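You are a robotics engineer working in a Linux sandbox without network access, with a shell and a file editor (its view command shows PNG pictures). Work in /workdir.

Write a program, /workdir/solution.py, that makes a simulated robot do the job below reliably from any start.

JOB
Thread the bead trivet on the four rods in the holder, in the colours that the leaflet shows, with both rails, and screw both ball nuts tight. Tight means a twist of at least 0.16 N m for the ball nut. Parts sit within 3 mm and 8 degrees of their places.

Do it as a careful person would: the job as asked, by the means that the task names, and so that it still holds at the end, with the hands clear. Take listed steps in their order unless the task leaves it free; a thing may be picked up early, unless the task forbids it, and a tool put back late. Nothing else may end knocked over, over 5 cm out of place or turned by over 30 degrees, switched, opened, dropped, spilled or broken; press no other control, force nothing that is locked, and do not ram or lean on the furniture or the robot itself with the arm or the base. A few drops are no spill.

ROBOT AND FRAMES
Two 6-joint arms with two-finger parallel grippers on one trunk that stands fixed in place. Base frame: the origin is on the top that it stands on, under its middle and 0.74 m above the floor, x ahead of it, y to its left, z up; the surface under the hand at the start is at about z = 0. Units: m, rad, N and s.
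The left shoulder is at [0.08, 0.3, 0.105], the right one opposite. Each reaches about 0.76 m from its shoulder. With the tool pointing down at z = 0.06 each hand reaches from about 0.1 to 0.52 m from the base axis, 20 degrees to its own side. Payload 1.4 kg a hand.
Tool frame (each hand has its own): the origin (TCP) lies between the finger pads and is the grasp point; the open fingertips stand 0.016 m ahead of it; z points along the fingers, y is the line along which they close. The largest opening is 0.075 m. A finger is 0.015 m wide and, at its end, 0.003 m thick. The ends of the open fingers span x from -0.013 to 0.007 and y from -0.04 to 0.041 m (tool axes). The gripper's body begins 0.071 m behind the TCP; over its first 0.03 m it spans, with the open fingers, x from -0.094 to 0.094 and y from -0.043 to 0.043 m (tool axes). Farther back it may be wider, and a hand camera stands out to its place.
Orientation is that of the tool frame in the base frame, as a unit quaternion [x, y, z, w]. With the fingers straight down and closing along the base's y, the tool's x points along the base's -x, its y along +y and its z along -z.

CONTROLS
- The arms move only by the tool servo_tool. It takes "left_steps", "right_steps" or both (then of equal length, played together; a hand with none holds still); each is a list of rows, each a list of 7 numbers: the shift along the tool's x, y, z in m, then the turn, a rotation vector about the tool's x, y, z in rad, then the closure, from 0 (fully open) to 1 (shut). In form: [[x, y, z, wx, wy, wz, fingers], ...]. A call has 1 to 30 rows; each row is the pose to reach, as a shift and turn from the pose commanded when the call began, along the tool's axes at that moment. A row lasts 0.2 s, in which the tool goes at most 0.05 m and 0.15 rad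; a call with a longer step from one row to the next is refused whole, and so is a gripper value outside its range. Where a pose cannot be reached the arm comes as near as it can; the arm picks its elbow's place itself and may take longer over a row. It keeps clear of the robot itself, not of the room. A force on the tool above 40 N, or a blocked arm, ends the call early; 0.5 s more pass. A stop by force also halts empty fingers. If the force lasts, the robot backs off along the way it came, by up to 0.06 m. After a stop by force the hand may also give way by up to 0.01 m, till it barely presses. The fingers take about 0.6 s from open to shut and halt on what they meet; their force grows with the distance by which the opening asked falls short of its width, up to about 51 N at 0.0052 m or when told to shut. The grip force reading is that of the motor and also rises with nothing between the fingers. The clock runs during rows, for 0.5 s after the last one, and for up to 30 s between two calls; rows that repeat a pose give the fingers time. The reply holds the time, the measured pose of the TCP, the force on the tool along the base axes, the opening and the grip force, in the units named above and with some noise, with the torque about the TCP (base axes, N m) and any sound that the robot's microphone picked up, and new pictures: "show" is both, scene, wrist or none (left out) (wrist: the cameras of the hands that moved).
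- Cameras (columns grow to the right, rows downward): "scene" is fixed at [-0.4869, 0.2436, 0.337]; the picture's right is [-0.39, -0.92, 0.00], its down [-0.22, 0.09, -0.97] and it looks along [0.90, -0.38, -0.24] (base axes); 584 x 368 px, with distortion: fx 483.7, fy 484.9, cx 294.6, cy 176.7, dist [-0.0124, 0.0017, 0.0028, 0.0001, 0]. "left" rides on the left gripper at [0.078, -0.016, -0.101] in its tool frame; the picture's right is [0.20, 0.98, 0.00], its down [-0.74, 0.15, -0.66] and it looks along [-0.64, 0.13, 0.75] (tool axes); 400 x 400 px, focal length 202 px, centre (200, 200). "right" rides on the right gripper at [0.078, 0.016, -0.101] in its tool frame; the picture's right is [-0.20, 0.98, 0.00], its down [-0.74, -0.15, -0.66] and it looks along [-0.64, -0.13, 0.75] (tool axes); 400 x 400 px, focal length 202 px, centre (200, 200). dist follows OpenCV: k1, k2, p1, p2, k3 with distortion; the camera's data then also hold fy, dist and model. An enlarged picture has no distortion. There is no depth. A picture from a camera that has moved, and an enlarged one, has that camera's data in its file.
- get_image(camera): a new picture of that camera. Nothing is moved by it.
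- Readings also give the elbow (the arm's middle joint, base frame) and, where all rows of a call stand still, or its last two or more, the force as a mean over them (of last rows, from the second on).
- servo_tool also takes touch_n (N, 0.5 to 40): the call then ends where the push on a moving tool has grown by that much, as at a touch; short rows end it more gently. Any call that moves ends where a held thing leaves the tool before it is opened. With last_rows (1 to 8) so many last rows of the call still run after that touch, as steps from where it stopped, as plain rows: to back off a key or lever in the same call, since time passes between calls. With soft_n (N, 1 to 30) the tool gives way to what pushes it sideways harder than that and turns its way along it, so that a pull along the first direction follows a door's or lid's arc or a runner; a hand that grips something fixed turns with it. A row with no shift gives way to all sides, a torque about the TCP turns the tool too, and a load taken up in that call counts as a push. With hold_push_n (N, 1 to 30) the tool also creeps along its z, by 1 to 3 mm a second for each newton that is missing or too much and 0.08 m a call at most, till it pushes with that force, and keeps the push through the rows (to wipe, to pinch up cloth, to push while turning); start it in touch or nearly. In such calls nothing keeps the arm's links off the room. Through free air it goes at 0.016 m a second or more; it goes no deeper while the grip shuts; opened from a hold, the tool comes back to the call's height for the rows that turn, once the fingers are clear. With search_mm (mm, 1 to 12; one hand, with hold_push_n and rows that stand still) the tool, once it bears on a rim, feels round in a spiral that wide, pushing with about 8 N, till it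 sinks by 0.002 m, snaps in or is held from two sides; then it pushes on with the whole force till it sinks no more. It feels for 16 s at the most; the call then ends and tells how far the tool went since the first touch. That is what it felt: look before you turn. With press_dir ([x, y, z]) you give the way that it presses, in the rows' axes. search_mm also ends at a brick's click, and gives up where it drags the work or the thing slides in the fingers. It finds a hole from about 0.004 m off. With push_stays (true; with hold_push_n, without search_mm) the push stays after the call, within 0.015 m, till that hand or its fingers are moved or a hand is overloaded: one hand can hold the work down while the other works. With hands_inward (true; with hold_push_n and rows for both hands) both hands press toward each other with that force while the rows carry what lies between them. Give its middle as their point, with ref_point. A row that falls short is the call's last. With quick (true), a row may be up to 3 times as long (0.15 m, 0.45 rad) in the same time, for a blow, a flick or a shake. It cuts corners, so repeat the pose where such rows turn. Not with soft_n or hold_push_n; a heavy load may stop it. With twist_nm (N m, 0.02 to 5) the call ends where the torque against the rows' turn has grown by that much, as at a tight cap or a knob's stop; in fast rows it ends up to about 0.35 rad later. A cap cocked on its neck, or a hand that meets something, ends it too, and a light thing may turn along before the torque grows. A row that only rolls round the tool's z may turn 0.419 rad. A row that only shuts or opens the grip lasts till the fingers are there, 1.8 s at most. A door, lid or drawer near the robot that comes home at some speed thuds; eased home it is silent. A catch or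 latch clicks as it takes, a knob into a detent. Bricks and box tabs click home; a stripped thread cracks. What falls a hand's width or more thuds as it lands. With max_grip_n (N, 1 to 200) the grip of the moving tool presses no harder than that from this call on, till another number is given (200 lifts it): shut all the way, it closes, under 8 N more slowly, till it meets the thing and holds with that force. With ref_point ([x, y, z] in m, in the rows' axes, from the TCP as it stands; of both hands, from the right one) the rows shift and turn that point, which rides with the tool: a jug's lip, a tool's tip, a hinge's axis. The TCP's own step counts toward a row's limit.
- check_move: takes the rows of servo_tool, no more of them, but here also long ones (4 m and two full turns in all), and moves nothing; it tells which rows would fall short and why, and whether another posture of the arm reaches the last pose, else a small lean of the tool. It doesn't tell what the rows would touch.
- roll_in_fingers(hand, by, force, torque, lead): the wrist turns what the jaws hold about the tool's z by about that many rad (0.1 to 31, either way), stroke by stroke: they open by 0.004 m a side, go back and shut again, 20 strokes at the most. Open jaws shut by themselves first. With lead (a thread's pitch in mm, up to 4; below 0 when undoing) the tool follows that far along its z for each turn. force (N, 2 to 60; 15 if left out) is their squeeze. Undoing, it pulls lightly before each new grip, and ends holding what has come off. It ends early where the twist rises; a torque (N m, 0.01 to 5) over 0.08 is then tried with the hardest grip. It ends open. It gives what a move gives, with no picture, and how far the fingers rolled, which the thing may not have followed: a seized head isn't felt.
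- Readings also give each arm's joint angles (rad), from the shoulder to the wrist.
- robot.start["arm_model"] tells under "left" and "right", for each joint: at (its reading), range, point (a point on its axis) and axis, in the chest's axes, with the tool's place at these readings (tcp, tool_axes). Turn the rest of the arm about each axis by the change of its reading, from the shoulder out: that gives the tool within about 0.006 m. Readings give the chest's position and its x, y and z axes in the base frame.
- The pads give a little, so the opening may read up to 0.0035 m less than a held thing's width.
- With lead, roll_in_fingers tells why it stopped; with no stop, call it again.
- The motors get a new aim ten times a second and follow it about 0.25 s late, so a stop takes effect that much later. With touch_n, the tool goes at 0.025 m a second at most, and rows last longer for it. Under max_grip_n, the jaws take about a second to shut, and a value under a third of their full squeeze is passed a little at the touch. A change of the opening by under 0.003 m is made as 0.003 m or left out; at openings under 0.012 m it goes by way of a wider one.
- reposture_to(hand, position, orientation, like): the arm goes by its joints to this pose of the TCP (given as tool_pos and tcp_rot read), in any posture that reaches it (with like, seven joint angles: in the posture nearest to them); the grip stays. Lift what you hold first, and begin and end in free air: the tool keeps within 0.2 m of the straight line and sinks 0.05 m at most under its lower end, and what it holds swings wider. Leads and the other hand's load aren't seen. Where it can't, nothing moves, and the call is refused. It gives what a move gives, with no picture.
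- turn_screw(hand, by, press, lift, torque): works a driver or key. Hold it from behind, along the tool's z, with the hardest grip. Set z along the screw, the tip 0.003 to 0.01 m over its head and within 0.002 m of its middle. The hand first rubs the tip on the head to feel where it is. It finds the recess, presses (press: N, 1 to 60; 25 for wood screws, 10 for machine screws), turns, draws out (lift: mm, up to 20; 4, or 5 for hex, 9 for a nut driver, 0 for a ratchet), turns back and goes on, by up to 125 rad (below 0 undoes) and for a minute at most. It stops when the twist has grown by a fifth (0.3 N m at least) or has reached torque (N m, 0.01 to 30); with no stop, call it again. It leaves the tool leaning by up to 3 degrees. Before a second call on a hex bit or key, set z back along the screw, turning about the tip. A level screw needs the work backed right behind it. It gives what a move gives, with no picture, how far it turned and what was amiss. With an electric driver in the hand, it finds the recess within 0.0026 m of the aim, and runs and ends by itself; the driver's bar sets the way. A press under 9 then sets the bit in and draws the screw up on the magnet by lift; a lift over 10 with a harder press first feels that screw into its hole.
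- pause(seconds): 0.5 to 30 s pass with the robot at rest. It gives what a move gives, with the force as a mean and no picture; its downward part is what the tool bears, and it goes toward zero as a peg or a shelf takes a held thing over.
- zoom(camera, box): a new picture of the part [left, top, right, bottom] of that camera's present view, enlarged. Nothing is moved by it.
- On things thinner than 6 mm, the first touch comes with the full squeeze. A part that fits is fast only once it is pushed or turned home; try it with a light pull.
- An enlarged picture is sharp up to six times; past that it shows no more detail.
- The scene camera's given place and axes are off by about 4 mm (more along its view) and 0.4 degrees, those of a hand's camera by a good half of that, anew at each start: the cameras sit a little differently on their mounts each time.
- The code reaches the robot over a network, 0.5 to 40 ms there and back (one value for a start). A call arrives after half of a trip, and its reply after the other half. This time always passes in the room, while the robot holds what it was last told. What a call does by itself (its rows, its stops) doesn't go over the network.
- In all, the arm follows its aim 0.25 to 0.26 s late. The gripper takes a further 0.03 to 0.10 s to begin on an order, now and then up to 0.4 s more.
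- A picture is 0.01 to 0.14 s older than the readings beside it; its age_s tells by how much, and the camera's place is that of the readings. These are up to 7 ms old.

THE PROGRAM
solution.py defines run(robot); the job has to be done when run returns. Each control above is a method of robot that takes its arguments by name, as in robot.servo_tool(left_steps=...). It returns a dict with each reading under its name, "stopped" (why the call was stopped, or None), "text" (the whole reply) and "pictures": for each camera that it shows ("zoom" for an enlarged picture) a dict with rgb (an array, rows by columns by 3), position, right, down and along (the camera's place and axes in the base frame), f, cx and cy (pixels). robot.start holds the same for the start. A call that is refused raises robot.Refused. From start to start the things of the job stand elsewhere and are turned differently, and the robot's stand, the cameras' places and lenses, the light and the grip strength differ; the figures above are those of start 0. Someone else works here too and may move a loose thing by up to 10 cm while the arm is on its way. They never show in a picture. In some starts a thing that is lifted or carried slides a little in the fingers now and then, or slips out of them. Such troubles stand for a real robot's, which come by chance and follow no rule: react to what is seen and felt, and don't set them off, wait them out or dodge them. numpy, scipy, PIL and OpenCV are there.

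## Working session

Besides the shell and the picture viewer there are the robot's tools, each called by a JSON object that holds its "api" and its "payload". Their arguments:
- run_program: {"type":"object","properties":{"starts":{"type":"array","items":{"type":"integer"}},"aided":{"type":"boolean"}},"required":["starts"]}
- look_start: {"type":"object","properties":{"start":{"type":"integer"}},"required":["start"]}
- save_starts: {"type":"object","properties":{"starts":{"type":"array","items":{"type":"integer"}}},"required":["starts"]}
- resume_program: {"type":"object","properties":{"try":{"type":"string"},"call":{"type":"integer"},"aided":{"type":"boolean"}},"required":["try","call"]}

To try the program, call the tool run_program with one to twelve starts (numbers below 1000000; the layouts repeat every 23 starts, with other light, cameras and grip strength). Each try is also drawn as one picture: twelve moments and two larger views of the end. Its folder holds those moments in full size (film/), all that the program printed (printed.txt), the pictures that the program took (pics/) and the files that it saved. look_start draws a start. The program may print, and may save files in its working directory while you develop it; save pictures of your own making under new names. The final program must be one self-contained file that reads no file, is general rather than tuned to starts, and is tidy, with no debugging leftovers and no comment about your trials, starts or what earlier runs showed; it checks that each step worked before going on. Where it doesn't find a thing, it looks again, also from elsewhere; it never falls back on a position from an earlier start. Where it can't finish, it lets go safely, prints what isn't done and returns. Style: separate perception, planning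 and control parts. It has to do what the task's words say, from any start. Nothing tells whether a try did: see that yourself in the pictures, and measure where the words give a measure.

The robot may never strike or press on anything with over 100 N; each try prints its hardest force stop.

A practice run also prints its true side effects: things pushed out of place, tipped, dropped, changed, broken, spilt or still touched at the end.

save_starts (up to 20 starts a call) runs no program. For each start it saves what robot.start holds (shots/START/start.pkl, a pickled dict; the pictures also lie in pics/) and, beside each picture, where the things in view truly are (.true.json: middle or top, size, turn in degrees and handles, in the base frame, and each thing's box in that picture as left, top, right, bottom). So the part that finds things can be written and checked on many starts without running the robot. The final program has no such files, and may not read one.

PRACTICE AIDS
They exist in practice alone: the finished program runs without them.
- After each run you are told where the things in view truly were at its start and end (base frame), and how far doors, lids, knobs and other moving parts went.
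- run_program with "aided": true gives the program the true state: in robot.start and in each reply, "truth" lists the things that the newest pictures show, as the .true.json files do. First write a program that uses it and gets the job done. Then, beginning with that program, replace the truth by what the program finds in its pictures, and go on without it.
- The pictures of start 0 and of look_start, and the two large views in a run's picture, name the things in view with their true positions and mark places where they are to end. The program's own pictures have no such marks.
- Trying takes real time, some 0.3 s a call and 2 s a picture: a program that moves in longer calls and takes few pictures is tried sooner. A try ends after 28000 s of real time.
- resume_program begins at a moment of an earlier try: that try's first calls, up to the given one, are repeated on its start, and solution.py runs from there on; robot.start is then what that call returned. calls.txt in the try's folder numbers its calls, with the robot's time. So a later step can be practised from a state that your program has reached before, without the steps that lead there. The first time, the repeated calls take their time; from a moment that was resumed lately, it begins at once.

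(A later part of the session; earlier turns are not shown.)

{"api": "run_program", "payload": {"starts": [4,16,1,3,5,6,10,13]}}

```text
start 4: the program ran to its end; ended at 986 s after 853 calls; force stops 0; side effects: none; picture: runs/024_start4/film.png
truly, at the start (base frame, m): trivet bead middle [0.588, -0.322, 0.015], turned -32.0 degrees; trivet bead middle [0.118, 0.042, 0.015], turned -42.0 degrees; trivet bead middle [0.234, 0.01, 0.015], turned -42.0 degrees; trivet bead middle [0.496, -0.265, 0.015], turned -32.0 degrees; trivet bead middle [0.154, 0.082, 0.015], turned -42.0 degrees; trivet bead middle [0.078, 0.078, 0.015], turned -42.0 degrees; trivet bead middle [0.198, -0.03, 0.015], turned -42.0 degrees; trivet bead middle [0.514, -0.339, 0.015], turned -32.0 degrees; trivet rail middle [0.367, 0.007, 0.007], turned -49.0 degrees; trivet bead middle [0.634, -0.35, 0.015], turned -32.0 degrees; trivet bead middle [0.158, 0.006, 0.015], turned -42.0 degrees; trivet bead middle [0.114, 0.118, 0.015], turned -42.0 degrees; trivet bead middle [0.542, -0.293, 0.015], turned -32.0 degrees; trivet bead middle [0.606, -0.396, 0.015], turned -32.0 degrees; trivet bead middle [0.468, -0.311, 0.015], turned -32.0 degrees; trivet bead middle [0.56, -0.368, 0.015], turned -32.0 degrees
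truly, at the end (base frame, m): trivet bead middle [0.362, -0.087, 0.056], turned 20.0 degrees; trivet bead middle [0.4, -0.124, 0.113], turned -148.0 degrees; trivet bead middle [0.381, -0.105, 0.035], turned -117.0 degrees; trivet bead middle [0.343, -0.068, 0.035], turned -53.0 degrees; trivet bead middle [0.381, -0.106, 0.092], turned -126.0 degrees; trivet bead middle [0.381, -0.105, 0.056], turned 24.0 degrees; trivet bead middle [0.4, -0.124, 0.035], turned -122.0 degrees; trivet bead middle [0.362, -0.087, 0.092], turned -59.0 degrees; trivet rail middle [0.372, -0.097, 0.074], turned -45.0 degrees; trivet bead middle [0.362, -0.086, 0.113], turned -82.0 degrees; trivet bead middle [0.4, -0.124, 0.056], turned -122.0 degrees; trivet bead middle [0.343, -0.068, 0.056], turned -124.0 degrees; trivet bead middle [0.344, -0.067, 0.092], turned -23.0 degrees; trivet bead middle [0.344, -0.068, 0.113], turned -45.0 degrees; trivet bead middle [0.4, -0.124, 0.092], turned -40.0 degrees; trivet bead middle [0.381, -0.106, 0.113], turned -36.0 degrees
177 !! the cream part is not where it was
310 !! the cream part has rolled in the fingers
611 !! the teal part does not show between the fingers
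795 !! the nut part has moved
The trivet is threaded and both nuts are tight.

start 16: the program ran to its end; ended at 1169 s after 981 calls; force stops 0; side effects: none; picture: runs/024_start16/film.png
truly, at the start (base frame, m): trivet bead middle [0.509, -0.354, 0.015], turned -28.0 degrees; trivet bead middle [0.138, -0.107, 0.015], turned -51.0 degrees; trivet bead middle [0.248, -0.156, 0.015], turned -51.0 degrees; trivet bead middle [0.414, -0.303, 0.015], turned -28.0 degrees; trivet bead middle [0.18, -0.072, 0.015], turned -51.0 degrees; trivet bead middle [0.104, -0.065, 0.015], turned -51.0 degrees; trivet bead middle [0.206, -0.19, 0.015], turned -51.0 degrees; trivet bead middle [0.436, -0.376, 0.015], turned -28.0 degrees; trivet rail middle [0.258, 0.141, 0.007], turned 81.0 degrees; trivet bead middle [0.557, -0.379, 0.015], turned -28.0 degrees; trivet bead middle [0.172, -0.148, 0.015], turned -51.0 degrees; trivet bead middle [0.145, -0.031, 0.015], turned -51.0 degrees; trivet bead middle [0.462, -0.328, 0.015], turned -28.0 degrees; trivet bead middle [0.532, -0.427, 0.015], turned -28.0 degrees; trivet bead middle [0.389, -0.351, 0.015], turned -28.0 degrees; trivet bead middle [0.484, -0.401, 0.015], turned -28.0 degrees
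truly, at the end (base frame, m): trivet bead middle [0.362, -0.086, 0.056], turned -2.0 degrees; trivet bead middle [0.363, -0.086, 0.035], turned 48.0 degrees; trivet bead middle [0.344, -0.067, 0.113], turned -85.0 degrees; trivet bead middle [0.4, -0.124, 0.035], turned -44.0 degrees; trivet bead middle [0.343, -0.068, 0.056], turned -81.0 degrees; trivet bead middle [0.344, -0.068, 0.035], turned -130.0 degrees; trivet bead middle [0.381, -0.105, 0.056], turned -132.0 degrees; trivet bead middle [0.381, -0.106, 0.092], turned -40.0 degrees; trivet rail middle [0.371, -0.096, 0.074], turned 135.0 degrees; trivet bead middle [0.362, -0.087, 0.113], turned 67.0 degrees; trivet bead middle [0.362, -0.086, 0.092], turned -29.0 degrees; trivet bead middle [0.4, -0.124, 0.056], turned -131.0 degrees; trivet bead middle [0.343, -0.068, 0.092], turned -24.0 degrees; trivet bead middle [0.381, -0.105, 0.035], turned -11.0 degrees; trivet bead middle [0.4, -0.124, 0.092], turned -11.0 degrees; trivet bead middle [0.381, -0.105, 0.113], turned -31.0 degrees
114 !! the purple part is not where it was
155 !! the purple part is not where it was
535 !! the cream part is not where it was
703 !! the teal part has rolled in the fingers
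789 !! the rail part does not show where it should be
792 !! the rail part is not where it was
835 !! the rail part does not show where it should be
The trivet is threaded and both nuts are tight.

start 1: the program ran to its end; ended at 1351 s after 1057 calls; force stops 0; side effects: none; picture: runs/024_start1/film.png
truly, at the start (base frame, m): trivet bead middle [0.529, -0.282, 0.015], turned -13.0 degrees; trivet bead middle [0.113, 0.054, 0.015], turned -45.0 degrees; trivet bead middle [0.227, 0.015, 0.015], turned -45.0 degrees; trivet bead middle [0.424, -0.258, 0.015], turned -13.0 degrees; trivet bead middle [0.151, 0.092, 0.015], turned -45.0 degrees; trivet bead middle [0.074, 0.092, 0.015], turned -45.0 degrees; trivet bead middle [0.189, -0.023, 0.015], turned -45.0 degrees; trivet bead middle [0.465, -0.323, 0.015], turned -13.0 degrees; trivet rail middle [0.281, 0.137, 0.007], turned 13.0 degrees; trivet bead middle [0.582, -0.294, 0.015], turned -13.0 degrees; trivet bead middle [0.151, 0.016, 0.015], turned -45.0 degrees; trivet bead middle [0.113, 0.13, 0.015], turned -45.0 degrees; trivet bead middle [0.477, -0.27, 0.015], turned -13.0 degrees; trivet bead middle [0.57, -0.347, 0.015], turned -13.0 degrees; trivet bead middle [0.412, -0.311, 0.015], turned -13.0 degrees; trivet bead middle [0.517, -0.335, 0.015], turned -13.0 degrees
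truly, at the end (base frame, m): trivet bead middle [0.362, -0.085, 0.056], turned 52.0 degrees; trivet bead middle [0.343, -0.067, 0.113], turned 177.0 degrees; trivet bead middle [0.381, -0.105, 0.035], turned -121.0 degrees; trivet bead middle [0.344, -0.067, 0.035], turned -46.0 degrees; trivet bead middle [0.343, -0.067, 0.056], turned -134.0 degrees; trivet bead middle [0.381, -0.105, 0.056], turned 151.0 degrees; trivet bead middle [0.4, -0.124, 0.035], turned -131.0 degrees; trivet bead middle [0.362, -0.086, 0.092], turned 55.0 degrees; trivet rail middle [0.371, -0.095, 0.074], turned -45.0 degrees; trivet bead middle [0.362, -0.086, 0.113], turned -35.0 degrees; trivet bead middle [0.4, -0.124, 0.056], turned -111.0 degrees; trivet bead middle [0.38, -0.105, 0.092], turned -161.0 degrees; trivet bead middle [0.343, -0.067, 0.092], turned -10.0 degrees; trivet bead middle [0.399, -0.124, 0.113], turned -8.0 degrees; trivet bead middle [0.399, -0.123, 0.092], turned -8.0 degrees; trivet bead middle [0.381, -0.105, 0.113], turned -27.0 degrees
113 !! the purple part is not where it was
696 !! the rail part does not show between the fingers
772 !! the rail part does not come to rest over its rod
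863 !! the nut part is not where it was
884 !! the nut part is not on its rod
925 !! the nut part is not where it was
965 !! the nut part lies another way up
989 !! the nut part lies another way up
1011 !! the nut part lies another way up
1036 !! the nut part lies another way up
Not done: nut on rod 4; tightening 1 of the nuts (the nut part lies another way up).

start 3: the program ran to its end; ended at 1035 s after 930 calls; force stops 0; side effects: none; picture: runs/024_start3/film.png
truly, at the start (base frame, m): trivet bead middle [0.542, -0.331, 0.015], turned -38.0 degrees; trivet bead middle [0.132, 0.057, 0.015], turned -45.0 degrees; trivet bead middle [0.246, 0.018, 0.015], turned -45.0 degrees; trivet bead middle [0.457, -0.264, 0.015], turned -38.0 degrees; trivet bead middle [0.17, 0.095, 0.015], turned -45.0 degrees; trivet bead middle [0.093, 0.095, 0.015], turned -45.0 degrees; trivet bead middle [0.208, -0.02, 0.015], turned -45.0 degrees; trivet bead middle [0.466, -0.34, 0.015], turned -38.0 degrees; trivet rail middle [0.286, 0.197, 0.007], turned 24.0 degrees; trivet bead middle [0.585, -0.364, 0.015], turned -38.0 degrees; trivet bead middle [0.17, 0.018, 0.015], turned -45.0 degrees; trivet bead middle [0.132, 0.133, 0.015], turned -45.0 degrees; trivet bead middle [0.5, -0.297, 0.015], turned -38.0 degrees; trivet bead middle [0.551, -0.406, 0.015], turned -38.0 degrees; trivet bead middle [0.424, -0.306, 0.015], turned -38.0 degrees; trivet bead middle [0.509, -0.373, 0.015], turned -38.0 degrees
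truly, at the end (base frame, m): trivet bead middle [0.362, -0.085, 0.056], turned -60.0 degrees; trivet bead middle [0.362, -0.085, 0.035], turned -150.0 degrees; trivet bead middle [0.381, -0.104, 0.035], turned -109.0 degrees; trivet bead middle [0.381, -0.105, 0.056], turned -64.0 degrees; trivet bead middle [0.381, -0.105, 0.092], turned -151.0 degrees; trivet bead middle [0.344, -0.067, 0.035], turned -162.0 degrees; trivet bead middle [0.4, -0.123, 0.035], turned -141.0 degrees; trivet bead middle [0.362, -0.086, 0.092], turned -52.0 degrees; trivet rail middle [0.371, -0.095, 0.074], turned -45.0 degrees; trivet bead middle [0.362, -0.086, 0.113], turned -53.0 degrees; trivet bead middle [0.399, -0.123, 0.056], turned -111.0 degrees; trivet bead middle [0.343, -0.067, 0.056], turned -113.0 degrees; trivet bead middle [0.343, -0.067, 0.092], turned -19.0 degrees; trivet bead middle [0.399, -0.123, 0.113], turned -7.0 degrees; trivet bead middle [0.4, -0.124, 0.092], turned -44.0 degrees; trivet bead middle [0.381, -0.104, 0.113], turned -44.0 degrees
503 !! the purple part is not where it was
644 !! the purple part is not where it was
The trivet is threaded and both nuts are tight.

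start 5: the program ran to its end; ended at 1683 s after 1199 calls; force stops 0; side effects: tv frame tipped; picture: runs/024_start5/film.png
truly, at the start (base frame, m): trivet bead middle [0.624, -0.357, 0.015], turned -41.0 degrees; trivet bead middle [0.149, 0.052, 0.015], turned -47.0 degrees; trivet bead middle [0.262, 0.01, 0.015], turned -47.0 degrees; trivet bead middle [0.542, -0.286, 0.015], turned -41.0 degrees; trivet bead middle [0.188, 0.089, 0.015], turned -47.0 degrees; trivet bead middle [0.112, 0.092, 0.015], turned -47.0 degrees; trivet bead middle [0.222, -0.027, 0.015], turned -47.0 degrees; trivet bead middle [0.548, -0.363, 0.015], turned -41.0 degrees; trivet rail middle [0.274, 0.175, 0.007], turned -127.0 degrees; trivet bead middle [0.665, -0.392, 0.015], turned -41.0 degrees; trivet bead middle [0.185, 0.013, 0.015], turned -47.0 degrees; trivet bead middle [0.151, 0.129, 0.015], turned -47.0 degrees; trivet bead middle [0.583, -0.322, 0.015], turned -41.0 degrees; trivet bead middle [0.63, -0.433, 0.015], turned -41.0 degrees; trivet bead middle [0.507, -0.327, 0.015], turned -41.0 degrees; trivet bead middle [0.589, -0.398, 0.015], turned -41.0 degrees
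truly, at the end (base frame, m): trivet bead middle [0.426, -0.534, 0.012], turned -114.0 degrees; trivet bead middle [0.446, -0.542, 0.012], turned 68.0 degrees; trivet bead middle [0.435, -0.566, 0.012], turned -116.0 degrees; trivet bead middle [0.415, -0.558, 0.012], turned -113.0 degrees; trivet bead middle [0.382, -0.545, 0.012], turned 75.0 degrees; trivet bead middle [0.456, -0.517, 0.012], turned 68.0 degrees; trivet bead middle [0.425, -0.591, 0.012], turned -117.0 degrees; trivet bead middle [0.392, -0.52, 0.012], turned -113.0 degrees; trivet rail middle [0.404, -0.538, 0.011], turned 67.0 degrees; trivet bead middle [0.372, -0.512, 0.012], turned -113.0 degrees; trivet bead middle [0.405, -0.582, 0.012], turned -120.0 degrees; trivet bead middle [0.436, -0.509, 0.012], turned 67.0 degrees; trivet bead middle [0.362, -0.536, 0.013], turned -112.0 degrees; trivet bead middle [0.383, -0.488, 0.012], turned -113.0 degrees; trivet bead middle [0.371, -0.569, 0.013], turned -113.0 degrees; trivet bead middle [0.403, -0.496, 0.012], turned -113.0 degrees
251 !! the pink part is not where it was
366 !! the rail part is not where it was
698 !! the teal part does not show where it should be
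724 !! the teal part has rolled in the fingers
797 !! the rail part does not show where it should be
799 !! the rail part is not where it was
842 !! the right arm cannot reach that pose
1079 !! the nut part has not gone onto its rod
1108 !! the nut part has not gone onto its rod
1117 !! the holder does not show where it should be
1130 !! the nut part does not show where it should be
1134 !! the nut part does not show where it should be
1137 !! the nut part does not show where it should be
1139 !! the nut part is not where it was
1141 !! the nut part is not where it was
Not done: nut on rod 4; tightening 1 of the nuts (the nut part is not where it was).

start 6: the program ran to its end; ended at 809 s after 722 calls; force stops 0; side effects: none; picture: runs/024_start6/film.png
truly, at the start (base frame, m): trivet bead middle [0.339, -0.387, 0.015], turned -102.0 degrees; trivet bead middle [0.264, 0.226, 0.015], turned -59.0 degrees; trivet bead middle [0.365, 0.16, 0.015], turned -59.0 degrees; trivet bead middle [0.362, -0.281, 0.015], turned -102.0 degrees; trivet bead middle [0.31, 0.253, 0.015], turned -59.0 degrees; trivet bead middle [0.319, 0.133, 0.015], turned -59.0 degrees; trivet bead middle [0.297, -0.322, 0.015], turned -102.0 degrees; trivet rail middle [0.458, -0.07, 0.007], turned 131.0 degrees; trivet bead middle [0.327, -0.439, 0.015], turned -102.0 degrees; trivet bead middle [0.291, 0.179, 0.015], turned -59.0 degrees; trivet bead middle [0.35, -0.334, 0.015], turned -102.0 degrees; trivet bead middle [0.274, -0.428, 0.015], turned -102.0 degrees; trivet bead middle [0.309, -0.269, 0.015], turned -102.0 degrees; trivet bead middle [0.286, -0.375, 0.015], turned -102.0 degrees; trivet bead middle [0.338, 0.207, 0.015], turned -59.0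 degrees; trivet rail middle [0.491, -0.397, 0.007], turned 52.0 degrees
truly, at the end (base frame, m): trivet bead middle [0.345, -0.093, 0.056], turned 21.0 degrees; trivet bead middle [0.346, -0.041, 0.113], turned -113.0 degrees; trivet bead middle [0.345, -0.094, 0.035], turned -51.0 degrees; trivet bead middle [0.345, -0.041, 0.035], turned -92.0 degrees; trivet bead middle [0.345, -0.067, 0.092], turned -137.0 degrees; trivet bead middle [0.345, -0.067, 0.056], turned 171.0 degrees; trivet bead middle [0.345, -0.121, 0.035], turned -101.0 degrees; trivet bead middle [0.344, -0.121, 0.056], turned -86.0 degrees; trivet rail middle [0.345, -0.08, 0.074], turned 91.0 degrees; trivet bead middle [0.345, -0.12, 0.092], turned -32.0 degrees; trivet bead middle [0.345, -0.041, 0.056], turned -71.0 degrees; trivet bead middle [0.345, -0.093, 0.092], turned -91.0 degrees; trivet bead middle [0.345, -0.041, 0.092], turned -45.0 degrees; trivet bead middle [0.345, -0.067, 0.035], turned 16.0 degrees; trivet bead middle [0.345, -0.093, 0.113], turned -40.0 degrees; trivet bead middle [0.345, -0.067, 0.113], turned -13.0 degrees
The trivet is threaded and both nuts are tight.

start 10: the program ran to its end; ended at 1528 s after 1260 calls; force stops 0; side effects: none; picture: runs/024_start10/film.png
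truly, at the start (base frame, m): trivet bead middle [0.495, -0.314, 0.015], turned -24.0 degrees; trivet bead middle [0.138, 0.054, 0.015], turned -46.0 degrees; trivet bead middle [0.252, 0.013, 0.015], turned -46.0 degrees; trivet bead middle [0.396, -0.271, 0.015], turned -24.0 degrees; trivet bead middle [0.177, 0.091, 0.015], turned -46.0 degrees; trivet bead middle [0.101, 0.092, 0.015], turned -46.0 degrees; trivet bead middle [0.213, -0.024, 0.015], turned -46.0 degrees; trivet bead middle [0.424, -0.342, 0.015], turned -24.0 degrees; trivet rail middle [0.21, 0.208, 0.007], turned -46.0 degrees; trivet bead middle [0.544, -0.336, 0.015], turned -24.0 degrees; trivet bead middle [0.176, 0.015, 0.015], turned -46.0 degrees; trivet bead middle [0.139, 0.13, 0.015], turned -46.0 degrees; trivet bead middle [0.445, -0.292, 0.015], turned -24.0 degrees; trivet bead middle [0.522, -0.385, 0.015], turned -24.0 degrees; trivet bead middle [0.374, -0.32, 0.015], turned -24.0 degrees; trivet bead middle [0.473, -0.364, 0.015], turned -24.0 degrees
truly, at the end (base frame, m): trivet bead middle [0.362, -0.085, 0.056], turned -69.0 degrees; trivet bead middle [0.381, -0.105, 0.035], turned -150.0 degrees; trivet bead middle [0.4, -0.123, 0.113], turned -111.0 degrees; trivet bead middle [0.399, -0.123, 0.035], turned -49.0 degrees; trivet bead middle [0.38, -0.105, 0.092], turned -130.0 degrees; trivet bead middle [0.38, -0.104, 0.056], turned 165.0 degrees; trivet bead middle [0.343, -0.067, 0.035], turned -136.0 degrees; trivet bead middle [0.362, -0.086, 0.092], turned -61.0 degrees; trivet rail middle [0.371, -0.094, 0.074], turned -45.0 degrees; trivet bead middle [0.362, -0.085, 0.113], turned -64.0 degrees; trivet bead middle [0.399, -0.124, 0.056], turned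 -178.0 degrees; trivet bead middle [0.343, -0.067, 0.056], turned -136.0 degrees; trivet bead middle [0.343, -0.067, 0.092], turned -20.0 degrees; trivet bead middle [0.343, -0.067, 0.113], turned -8.0 degrees; trivet bead middle [0.399, -0.123, 0.092], turned -7.0 degrees; trivet bead middle [0.38, -0.104, 0.113], turned -24.0 degrees
183 !! the cream part is not where it was
727 !! no way was found to take a rail part
765 !! no way was found to take a rail part
803 !! no way was found to take a rail part
841 !! no way was found to take a rail part
879 !! no way was found to take a rail part
917 !! no way was found to take a rail part
955 !! no way was found to take a rail part
993 !! no way was found to take a rail part
1031 !! no way was found to take a rail part
1069 !! no way was found to take a rail part
1107 !! no way was found to take a rail part
1145 !! no way was found to take a rail part
1183 !! no way was found to take a rail part
1221 !! no way was found to take a rail part
1259 !! no way was found to take a rail part
Not done: rail on rod 1, 2, 3, 4; nut on rod 1; nut on rod 4; tightening 2 of the nuts (no way was found to take a rail part).

start 13: the program ran to its end; ended at 1065 s after 980 calls; force stops 0; side effects: none; picture: runs/024_start13/film.png
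truly, at the start (base frame, m): trivet bead middle [0.153, -0.084, 0.015], turned -141.0 degrees; trivet bead middle [0.529, 0.437, 0.015], turned -154.0 degrees; trivet bead middle [0.456, 0.34, 0.015], turned -154.0 degrees; trivet bead middle [0.236, -0.015, 0.015], turned -141.0 degrees; trivet bead middle [0.553, 0.389, 0.015], turned -154.0 degrees; trivet bead middle [0.577, 0.461, 0.015], turned -154.0 degrees; trivet bead middle [0.432, 0.389, 0.015], turned -154.0 degrees; trivet bead middle [0.16, -0.008, 0.015], turned -141.0 degrees; trivet rail middle [0.611, 0.207, 0.007], turned -51.0 degrees; trivet bead middle [0.111, -0.118, 0.015], turned -141.0 degrees; trivet bead middle [0.481, 0.413, 0.015], turned -154.0 degrees; trivet bead middle [0.601, 0.413, 0.015], turned -154.0 degrees; trivet bead middle [0.194, -0.05, 0.015], turned -141.0 degrees; trivet bead middle [0.077, -0.077, 0.015], turned -141.0 degrees; trivet bead middle [0.202, 0.026, 0.015], turned -141.0 degrees; trivet bead middle [0.118, -0.042, 0.015], turned -141.0 degrees
truly, at the end (base frame, m): trivet bead middle [0.39, 0.114, 0.056], turned -20.0 degrees; trivet bead middle [0.371, 0.095, 0.113], turned -179.0 degrees; trivet bead middle [0.39, 0.113, 0.035], turned -140.0 degrees; trivet bead middle [0.409, 0.133, 0.056], turned -65.0 degrees; trivet bead middle [0.409, 0.133, 0.092], turned -120.0 degrees; trivet bead middle [0.428, 0.152, 0.035], turned -139.0 degrees; trivet bead middle [0.371, 0.095, 0.035], turned 168.0 degrees; trivet bead middle [0.39, 0.114, 0.092], turned -42.0 degrees; trivet rail middle [0.399, 0.123, 0.131], turned -135.0 degrees; trivet bead middle [0.39, 0.114, 0.113], turned -26.0 degrees; trivet bead middle [0.371, 0.096, 0.056], turned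 116.0 degrees; trivet bead middle [0.428, 0.151, 0.056], turned 174.0 degrees; trivet bead middle [0.371, 0.095, 0.092], turned -80.0 degrees; trivet bead middle [0.427, 0.152, 0.113], turned 8.0 degrees; trivet bead middle [0.427, 0.152, 0.092], turned -75.0 degrees; trivet bead middle [0.408, 0.132, 0.113], turned 5.0 degrees
452 !! the cream part is not where it was
The trivet is threaded and both nuts are tight.
```

```bash
cd /workdir && awk '$1>=1000' runs/024_start5/log.txt | cut -c1-170
```

```text
1000   holder sup 0.77 n 345 doubt 0.23 moved [-0.6 -0.6 -1.2  7.  -3.4  0.5]
1000   sunk [-0.2 -1.9 -2.3] [-1.7 -0.2  2.2]
1004   holder sup 0.68 n 157 doubt 0.68 moved [-0.3  2.6 -0.7  1.3 -1.5  2. ]
1004   seen 1.00 48 [ 1.8 -0.1  5.   0.   0.   0. ]
1004 checkpoint
1004 checkpoint
1004 == nut [3] right [372.  -3.   0.] True 1.4
1007   part sup 0.86 n 72 moved [-3.2 -1.9  3.2  0.   0.   0. ]
1009   part sup 0.86 n 72 moved [-0.   0.3  0.   0.   0.   0. ]
1015   at [-0.3 -0.5 -0.  -0.2 -2.  -0.2]
1016   down [-0.  -1.  -0.7 -4.5 -1.2 -0. ] [-0.7 -1.1  0.5]
1019   part sup 1.00 n 38 moved [0.3 0.4 1.3 0.  0.  0. ]
1019   held [ 0.   0.1 -0.6] 0.0246
1024   part sup 1.00 n 38 moved [ 0.   0.  -0.1  0.   0.   0. ]
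1025   holder sup 0.77 n 357 doubt 0.20 moved [-0.5 -2.6  1.9 -1.7  5.   0.5]
1028   aimed [-0.4  0.2 -0.  -0.4 -1.5  3.8]
1029   part sup 1.00 n 38 moved [ 0.  0. -0.  0.  0.  0.]
1030   holder sup 0.82 n 365 doubt 0.21 moved [ 0.1 -1.2 -0.3  5.  -4.  -2.6]
1030   miss [-0.3 -1.  -0.   4.9 -6.   1.2]
1048   aimed [ 0.7  0.6 -0.   0.6 -2.7  0.3]
1049   part sup 0.92 n 38 moved [ 0.1  0.1 -0.1  0.   0.   0. ]
1050   holder sup 0.85 n 349 doubt 0.20 moved [ 0.3  0.4  0.5 -3.3  2.6 -0. ]
1050   miss [ 1.   1.  -0.  -3.6  1.3  0.3]
1068   aimed [-1.3 -0.6 -0.   0.6  2.9  0.9]
1069   part sup 1.00 n 38 moved [-0.1 -0.1  0.1  0.   0.   0. ]
1070   holder sup 0.78 n 367 doubt 0.20 moved [-0.1 -0.1 -0.3  1.  -1.1 -0.4]
1070   miss [-1.4 -0.7 -0.   2.2  0.8  0.5]
1073   aimed [-0.1  0.2 -0.   0.2 -1.  -0.2]
1074   part sup 0.95 n 38 moved [ 0.1  0.  -0.   0.   0.   0. ]
1075   holder sup 0.83 n 351 doubt 0.20 moved [ 0.2  0.1  0.2 -2.   1.5  0.4]
1075   miss [ 0.   0.3 -0.  -2.2  0.9  0.2]
1077   part sup 0.76 n 38 moved [ 0.1 -0.  -0.   0.   0.   0. ]
1078   holder sup 0.78 n 339 doubt 0.20 moved [ 0.5  0.1 -1.1 -2.9  5.5 -0.7]
1078   sunk [-0.5 -0.1  0.1] [-2.1 -1.   4.6]
1079 !! the nut part has not gone onto its rod
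1086   part sup 1.00 n 38 moved [-0.1 -0.   0.1  0.   0.   0. ]
1087   holder sup 0.77 n 360 doubt 0.21 moved [-0.7 -0.2  0.9  1.  -4.8  0.5]
1102   aimed [-0.4  0.  -0.   3.   0.   2.5]
1103   part sup 1.00 n 38 moved [ 0.  0. -0.  0.  0.  0.]
1104   holder sup 0.83 n 351 doubt 0.20 moved [ 0.3  0.1  0.3  0.5  0.2 -0.4]
1104   miss [-0.1  0.2 -0.   3.   1.   2.1]
1106   part sup 0.76 n 38 moved [-0.  -0.1  0.1  0.   0.   0. ]
1107   holder sup 0.63 n 341 doubt 0.26 moved [ 1.5  2.1 -1.4 -5.4  4.9  0.1]
1107   sunk [-1.  -1.5  0.2] [-1.1 -1.3  4.3]
1108 !! the nut part has not gone onto its rod
1115   part sup 0.84 n 38 moved [-0.3 -0.4 -0.1  0.   0.   0. ]
1116   holder sup 0.53 n 380 doubt 0.29 moved [ -3.4   3.8   1.1 -36.9 -17.5  -8. ]
1117 !! the holder does not show where it should be
1119 == put by right [ 300. -570.    0.] 1.5
1121   part sup 0.65 n 37 moved [ 0.3 -1.6 -0.1  0.   0.   0. ]
1123   set [  2.1  -3.4  -4.7 -17.5 -16.9  -4.2] [-2.9  2.6  6.9]
1125 == nut [3] right [ 300. -570.    0.] True 1.5
1127 new teal [ 336. -622.   15.]
1127 new nut [ 252. -637.   11.]
1128   part sup 0.54 n 72 moved [-2.   4.8  5.3  0.   0.   0. ]
1130   part sup 0.42 n 72 moved [ 0.9  1.2 -0.2  0.   0.   0. ]
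1130 !! the nut part does not show where it should be
1131 == nut [3] right [ 252. -637.   -0.] False 1.6
1133 new cream [ 334. -588.   15.]
1133 new cream [ 400. -633.   15.]
1133 new cream [ 324. -646.   15.]
1133 new pink [ 384. -655.   15.]
1134   part sup 0.38 n 72 moved [-3.3  5.2  5.7  0.   0.   0. ]
1134 !! the nut part does not show where it should be
1134 == nut [3] right [ 256. -636.    0.] False 3.6
1137   part sup 0.39 n 72 moved [-2.9  5.   5.7  0.   0.   0. ]
1137 !! the nut part does not show where it should be
1137 == nut [3] right [ 305. -566.    0.] False 3.7
1139 !! the nut part is not where it was
1139 == nut [3] right [ 258. -640.    0.] False 5.6
1141 new purple [ 334. -589.   15.]
1141 new nut [ 356. -672.   11.]
1141 new cream [ 336. -624.   15.]
1141 new teal [ 321. -646.   15.]
1141 new nut [ 301. -567.   11.]
1141 !! the nut part is not where it was
1141 == nut [3] right [ 301. -567.    0.] False 5.6
1143 new nut [ 257. -638.   11.]
1144   part sup 0.90 n 72 moved [-5.7  6.1  7.   0.   0.   0. ]
1146   part sup 0.79 n 72 moved [ 0.3 -1.  -1.5  0.   0.   0. ]
1152   at [-0.3  1.1 -0.   2.6 -1.   2.1]
1153   down [-0.1  1.   0.8  4.  -2.3  2.3] [-1.2  0.5  0.2]
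1156   part sup 0.68 n 37 moved [ 1.7 -1.7 -1.2  0.   0.   0. ]
1156   held [-1.4 -0.2  0.9] 0.0243
1156 == put by right [ 390. -420.    0.] 1.5
1158   part sup 0.89 n 38 moved [-0.1 -0.1 -0.   0.   0.   0. ]
1160   set [-1.   0.5 -4.3 -0.5 -7.2 -1. ] [-3.2  0.6  6.2]
1162 == nut [3] right [ 390. -420.    0.] False 1.6
1164 new cream [ 376. -496.   15.]
1165   part sup 0.62 n 72 moved [-4.2  2.3  3.9  0.   0.   0. ]
1167   part sup 0.57 n 72 moved [ 1.2 -0.5 -1.   0.   0.   0. ]
1170   at [ 0.7  0.  -0.   0.6  2.4  0.2]
1171   down [ 0.6  0.8 -0.6  2.5  6.5  2.2] [-1.4  1.1  0.6]
1174   part sup 0.74 n 38 moved [ 1.3 -0.8  0.7  0.   0.   0. ]
1174   held [-1.7 -0.3  0.5] 0.0243
1174 == put by right [ 360. -300.    0.] 1.5
1176   part sup 0.74 n 38 moved [ 0.1 -0.  -0.   0.   0.   0. ]
1178   set [  1.   -0.9  -2.    1.7 -15.1  -3.1] [-1.8 -0.2  3.9]
1180 == nut [3] right [ 360. -300.    0.] False 1.6
1183   part sup 0.64 n 72 moved [-7.2  0.9  5.9  0.   0.   0. ]
1185   part sup 0.74 n 72 moved [-0.2  0.5 -0.9  0.   0.   0. ]
1188   at [-0.   0.2 -0.  -2.8 -1.8 -1.2]
1189   down [ 0.4  0.5  1.1 -3.3 -1.1  0.6] [-1.2  0.1  0.3]
1192   part sup 0.97 n 38 moved [ 1.4 -0.   0.4  0.   0.   0. ]
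1192   held [-2.2 -0.  -0.7] 0.0249
1192 == put by right [ 360. -390.    0.] 1.5
1194   part sup 1.00 n 38 moved [ 0.1 -0.1 -0.1  0.   0.   0. ]
1196   set [  1.3  -1.4  -3.8   2.9 -15.7  -0.7] [-2.2  1.2  5.9]
```

View /workdir/runs/024_start5/film.png

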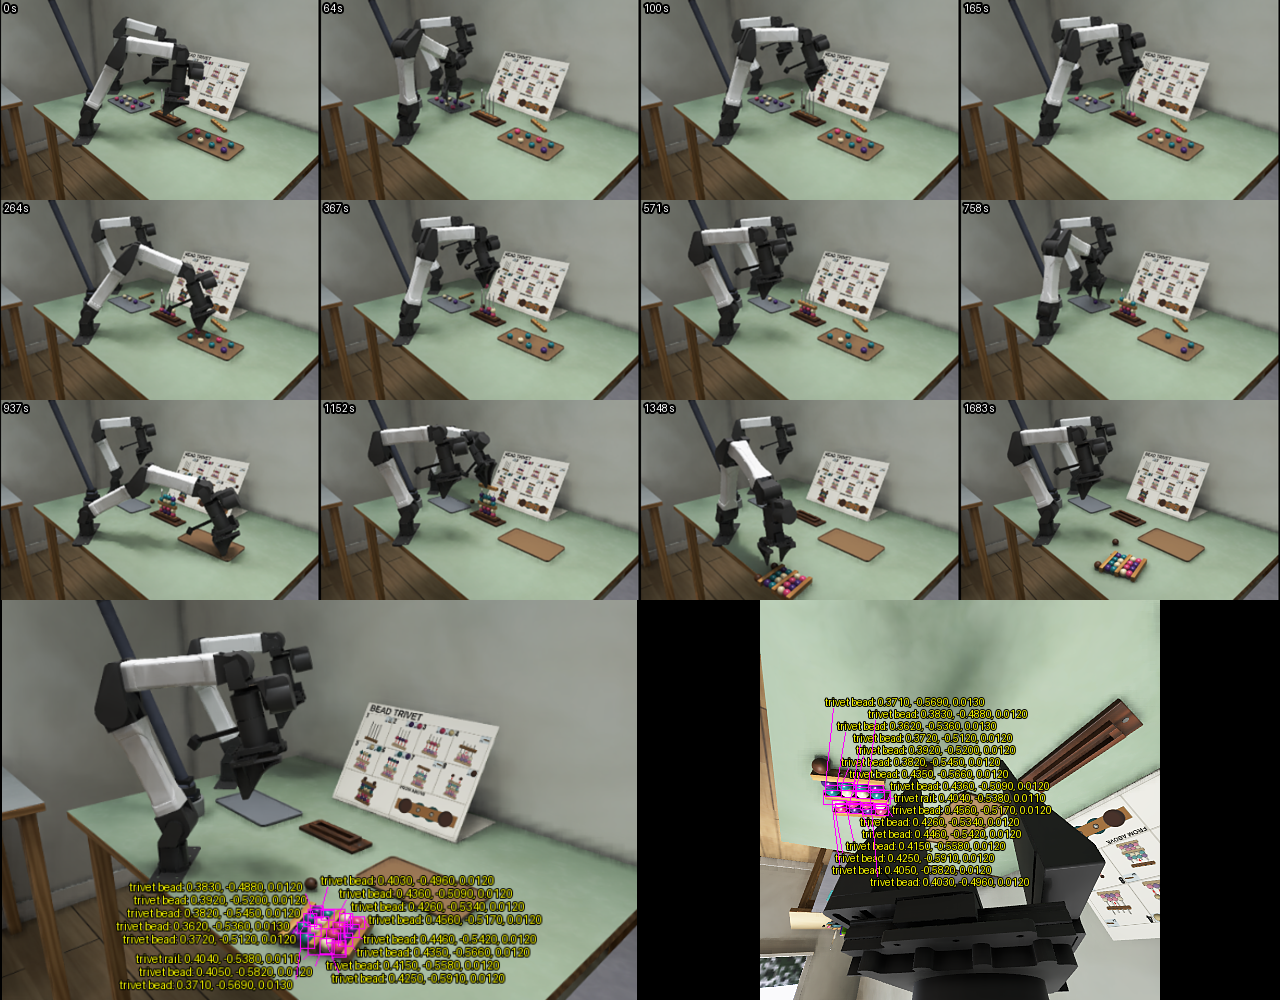

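```bash
cd /workdir && cat tmp/m.py; python3 tmp/m.py 4 1 runs/024_start5 1074 1075 1077 1078 1086 1087 1103 1104 1106 1107 1115 1116; awk '$1>=960 && $1<=1004' runs/024_start5/log.txt | cut -c1-170
```

```text
import sys; sys.path.insert(0,'dev')
from lib import *
ims=[]
for a in sys.argv[3:]:
    if a.startswith('runs'): T=Try(a); continue
    for i in range(int(a.split('-')[0]),int(a.split('-')[-1])+1):
        if i in T.calls and isinstance(T.calls[i][2],dict):
            for p in T.calls[i][2]['pictures'].values():
                im=p['rgb'][:,:,::-1].copy(); cv2.putText(im,str(i),(5,25),0,.9,(0,0,255),2); ims.append(im)
mont(ims,int(sys.argv[1]),float(sys.argv[2]))
962   holder sup 0.76 n 176 doubt 0.33 moved [-1.5  0.   1.9  0.4 -0.5  2.1]
962   seen 0.86 128 [ 0.9  0.1 -1.8 -0.5  4.2 -0.8]
962 checkpoint
962 == nut [0] right [306.  73.  -0.] True 2.0
966   part sup 0.82 n 72 moved [-3.4 -4.7  4.   0.   0.   0. ]
968   part sup 0.71 n 72 moved [-0.6  0.4 -0.3  0.   0.   0. ]
971   at [-0.7 -0.6 -0.  -1.8  3.9  0.5]
972   down [-0.6 -0.6 -0.4 -4.7  2.6  0.5] [-0.5 -1.5 -0.2]
975   part sup 1.00 n 39 moved [0.3 0.7 1.4 0.  0.  0. ]
975   held [-0.3  0.  -1. ] 0.0249
980   part sup 1.00 n 39 moved [ 0.1  0.  -0.1  0.   0.   0. ]
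981   holder sup 0.80 n 349 doubt 0.19 moved [ 1.  -1.8 -1.  -8.8  2.8  1.4]
990   aimed [-0.1 -0.4 -0.   2.1  3.2 -1.8]
991   part sup 0.97 n 39 moved [ 0.  0. -0.  0.  0.  0.]
992   holder sup 0.79 n 356 doubt 0.19 moved [ 0.6 -0.4 -0.  -0.  -0.9 -1.2]
992   miss [ 0.5 -0.9 -0.   2.1  2.4 -3. ]
995   aimed [ 0.2 -0.3 -0.  -2.8 -2.6  3.4]
996   part sup 0.97 n 39 moved [ 0.  0. -0.  0.  0.  0.]
997   holder sup 0.78 n 357 doubt 0.21 moved [-0.5 -0.3 -0.1  1.9 -3.2 -0.5]
997   miss [-0.3 -0.7 -0.  -0.9 -6.   2.9]
999   part sup 0.82 n 39 moved [-0.3 -0.2  0.1  0.   0.   0. ]
1000   holder sup 0.77 n 345 doubt 0.23 moved [-0.6 -0.6 -1.2  7.  -3.4  0.5]
1000   sunk [-0.2 -1.9 -2.3] [-1.7 -0.2  2.2]
1004   holder sup 0.68 n 157 doubt 0.68 moved [-0.3  2.6 -0.7  1.3 -1.5  2. ]
1004   seen 1.00 48 [ 1.8 -0.1  5.   0.   0.   0. ]
1004 checkpoint
1004 checkpoint
1004 == nut [3] right [372.  -3.   0.] True 1.4
```

View /workdir/tmp/a.png

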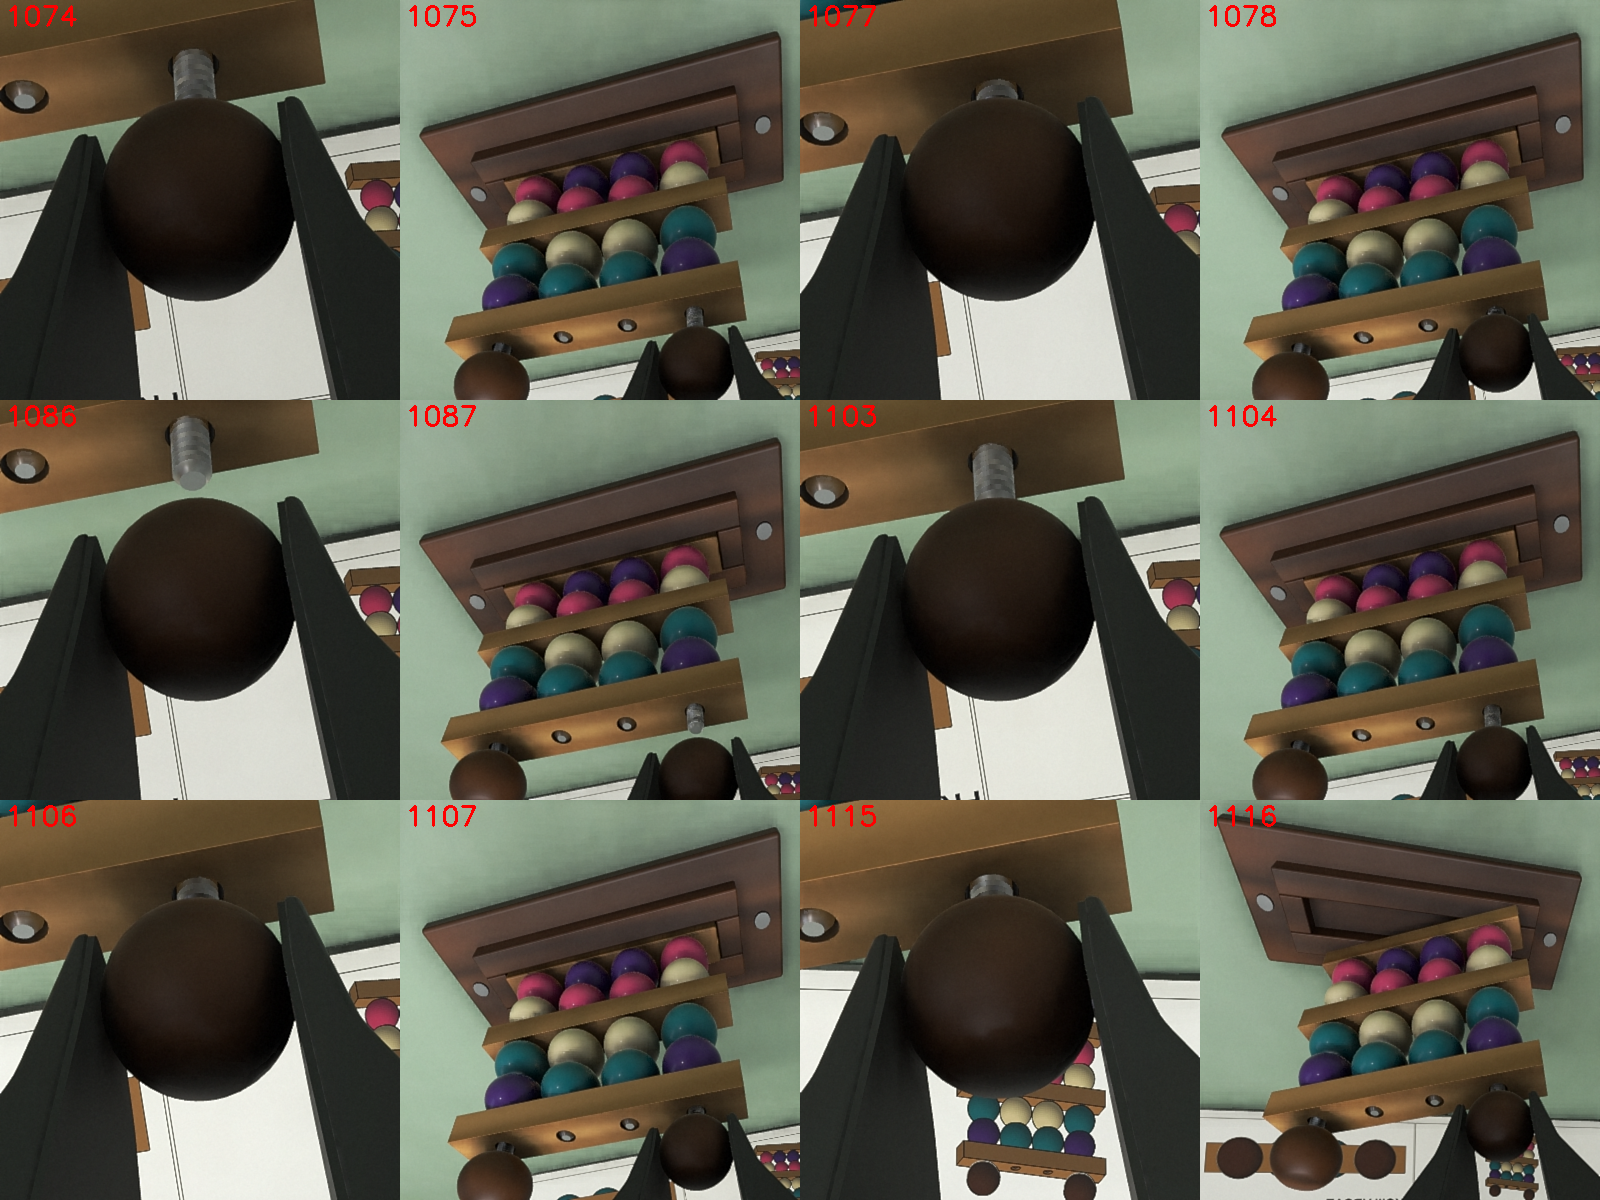

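```bash
cd /workdir && awk '$1>=820 && $1<=970' runs/024_start1/log.txt | cut -c1-170; grep -h -A3 -E "sunk.*\] \[" runs/02[34]*/log.txt | grep -B3 -E "seen [01].[0-9]+ [0-9]{2} " | grep -E "sunk|seen" | cut -c1-120
```

```text
820   holder sup 0.86 n 368 doubt 0.16 moved [ 0.7 -0.8  0.2 -3.3  6.5 -3.5]
835   aimed [-0.2 -0.  -0.  -1.4  0.1 -0.1]
836   part sup 0.90 n 39 moved [-0.2 -0.1  0.2  0.   0.   0. ]
837   holder sup 0.83 n 362 doubt 0.16 moved [-0.2  1.2  0.2 -0.9 -0.5  2.8]
837   miss [-0.1  1.4 -0.  -2.3 -0.5  2.7]
852   aimed [-0.4 -0.1 -0.  -2.6  0.4  0.2]
853   part sup 0.90 n 39 moved [ 0.   0.  -0.1  0.   0.   0. ]
854   holder sup 0.83 n 363 doubt 0.16 moved [ 0.2 -0.4 -0.6 -0.7  0.  -0.8]
854   miss [-0.3 -0.6 -0.  -2.6 -0.8 -0.5]
856   part sup 0.87 n 39 moved [-0.3 -0.3  0.3  0.   0.   0. ]
857   holder sup 0.84 n 344 doubt 0.18 moved [ 0.3  0.9 -0.2 -4.1  4.3 -0. ]
857   sunk [-0.5 -0.1 -3.6] [-1.8 -1.2  2.4]
861   holder sup 0.70 n 206 doubt 0.54 moved [ -0.2  -0.4  -2.3   3.3 -11.6   1.1]
861   seen 0.87 69 [ 1.4 -0.7  5.   0.   0.   0. ]
861 checkpoint
861 checkpoint
861 == nut [3] right [411. -16.   0.] True 3.9
863 !! the nut part is not where it was
863 == nut [3] right [382.  -3.  -0.] True 3.3
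866   part sup 0.83 n 72 moved [-2.3  2.6  2.5  0.   0.   0. ]
868   part sup 0.85 n 72 moved [ 1.7 -0.5  0.1  0.   0.   0. ]
871   at [-0.6  0.3 -0.   1.5  0.7  1.4]
874   down [ 0.  -0.2 -1.  -0.8  1.4 -0.1] [-0.5 -0.1  0.6]
878   part sup 1.00 n 39 moved [-1.2  0.9 -1.   0.   0.   0. ]
878   held [ 1.8 -0.1  1.6] 0.0245
879 heard : thud
884   holder sup 0.00 n 0 doubt 5.00 moved [0. 0. 0. 0. 0. 0.]
884 !! the nut part is not on its rod
922 stock [('nut', 336, 20)]
922 == nut [3] left [336.  20.  -0.] True 3.3
925 !! the nut part is not where it was
962 stock [('nut', 337, 18)]
962 == nut [3] right [337.  18.  -0.] True 2.7
965   part sup 0.75 n 72 moved [-2.3 -2.1  2.4  0.   0.   0. ]
965   stands 176
965 !! the nut part lies another way up
965 == nut [3] right [332.  20.  25.] False 4.8
968   part sup 0.65 n 72 moved [-7.9 -4.2  3.1  0.   0.   0. ]
968   stands 5
970   part sup 0.67 n 72 moved [-0.6  0.4  0.3  0.   0.   0. ]
899   sunk [ 0.8 -0.8 -1.7] [-1.7  1.3  3.7]
903   seen 0.94 72 [ 0.8 -0.5  4.   0.   0.   0. ]
1026   sunk [ 0.5 -0.5 -2.1] [-2.5  0.4  4.6]
1030   seen 0.96 72 [ 0.7 -0.9  3.5  0.   0.   0. ]
727   sunk [ 1.  -1.5 -1.9] [-2.6 -1.7  5.9]
731   seen 0.90 72 [2.8 0.1 3.2 0.  0.  0. ]
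899   sunk [ 1.  -1.2 -2.3] [-1.9 -1.3  3.6]
903   seen 0.86 72 [ 2.7 -0.2  2.7  0.   0.   0. ]
857   sunk [-0.5 -0.1 -3.6] [-1.8 -1.2  2.4]
861   seen 0.87 69 [ 1.4 -0.7  5.   0.   0.   0. ]
934   sunk [ 0.6 -1.2 -2.7] [-2.5  1.1  5.2]
938   seen 0.92 72 [ 0.9 -1.6  3.5  0.   0.   0. ]
975   sunk [ 1.1 -0.9 -2.3] [-2.5  0.9  3.5]
979   seen 0.96 72 [ 1.7 -1.   3.   0.   0.   0. ]
932   sunk [ 0.5 -1.  -3.3] [-1.7 -0.2  4.3]
936   seen 0.99 72 [3.  0.6 2.9 0.  0.  0. ]
976   sunk [ 0.6 -0.4 -3.6] [-1.9 -0.7  4.7]
980   seen 0.90 72 [2.8 1.1 2.5 0.  0.  0. ]
871   sunk [-0.1 -0.9 -3.8] [-2.3 -1.5  2.7]
875   seen 0.86 72 [ 2.9 -0.2  2.7  0.   0.   0. ]
925   sunk [-0.7 -0.7 -2.8] [-1.8 -1.9  3.4]
929   seen 0.83 72 [ 2.5 -0.8  3.6  0.   0.   0. ]
789   sunk [ 0.8 -0.  -3.4] [-1.4  0.8  2.4]
793   seen 0.96 72 [ 1.7 -0.2  4.1  0.   0.   0. ]
848   sunk [ 1.4 -1.3 -4. ] [-2.7 -1.3  3.2]
852   seen 0.96 72 [2.3 0.8 3.1 0.  0.  0. ]
1000   sunk [-0.2 -1.9 -2.3] [-1.7 -0.2  2.2]
1004   seen 1.00 48 [ 1.8 -0.1  5.   0.   0.   0. ]
671   sunk [ 0.9 -0.2 -2.4] [-2.4 -1.5  5.3]
675   seen 0.90 72 [ 1.1 -0.1  3.7  0.   0.   0. ]
717   sunk [-0.7 -2.  -2.9] [-2.3  2.6  2.7]
721   seen 0.78 72 [ 1.7 -2.3  3.4  0.   0.   0. ]
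```

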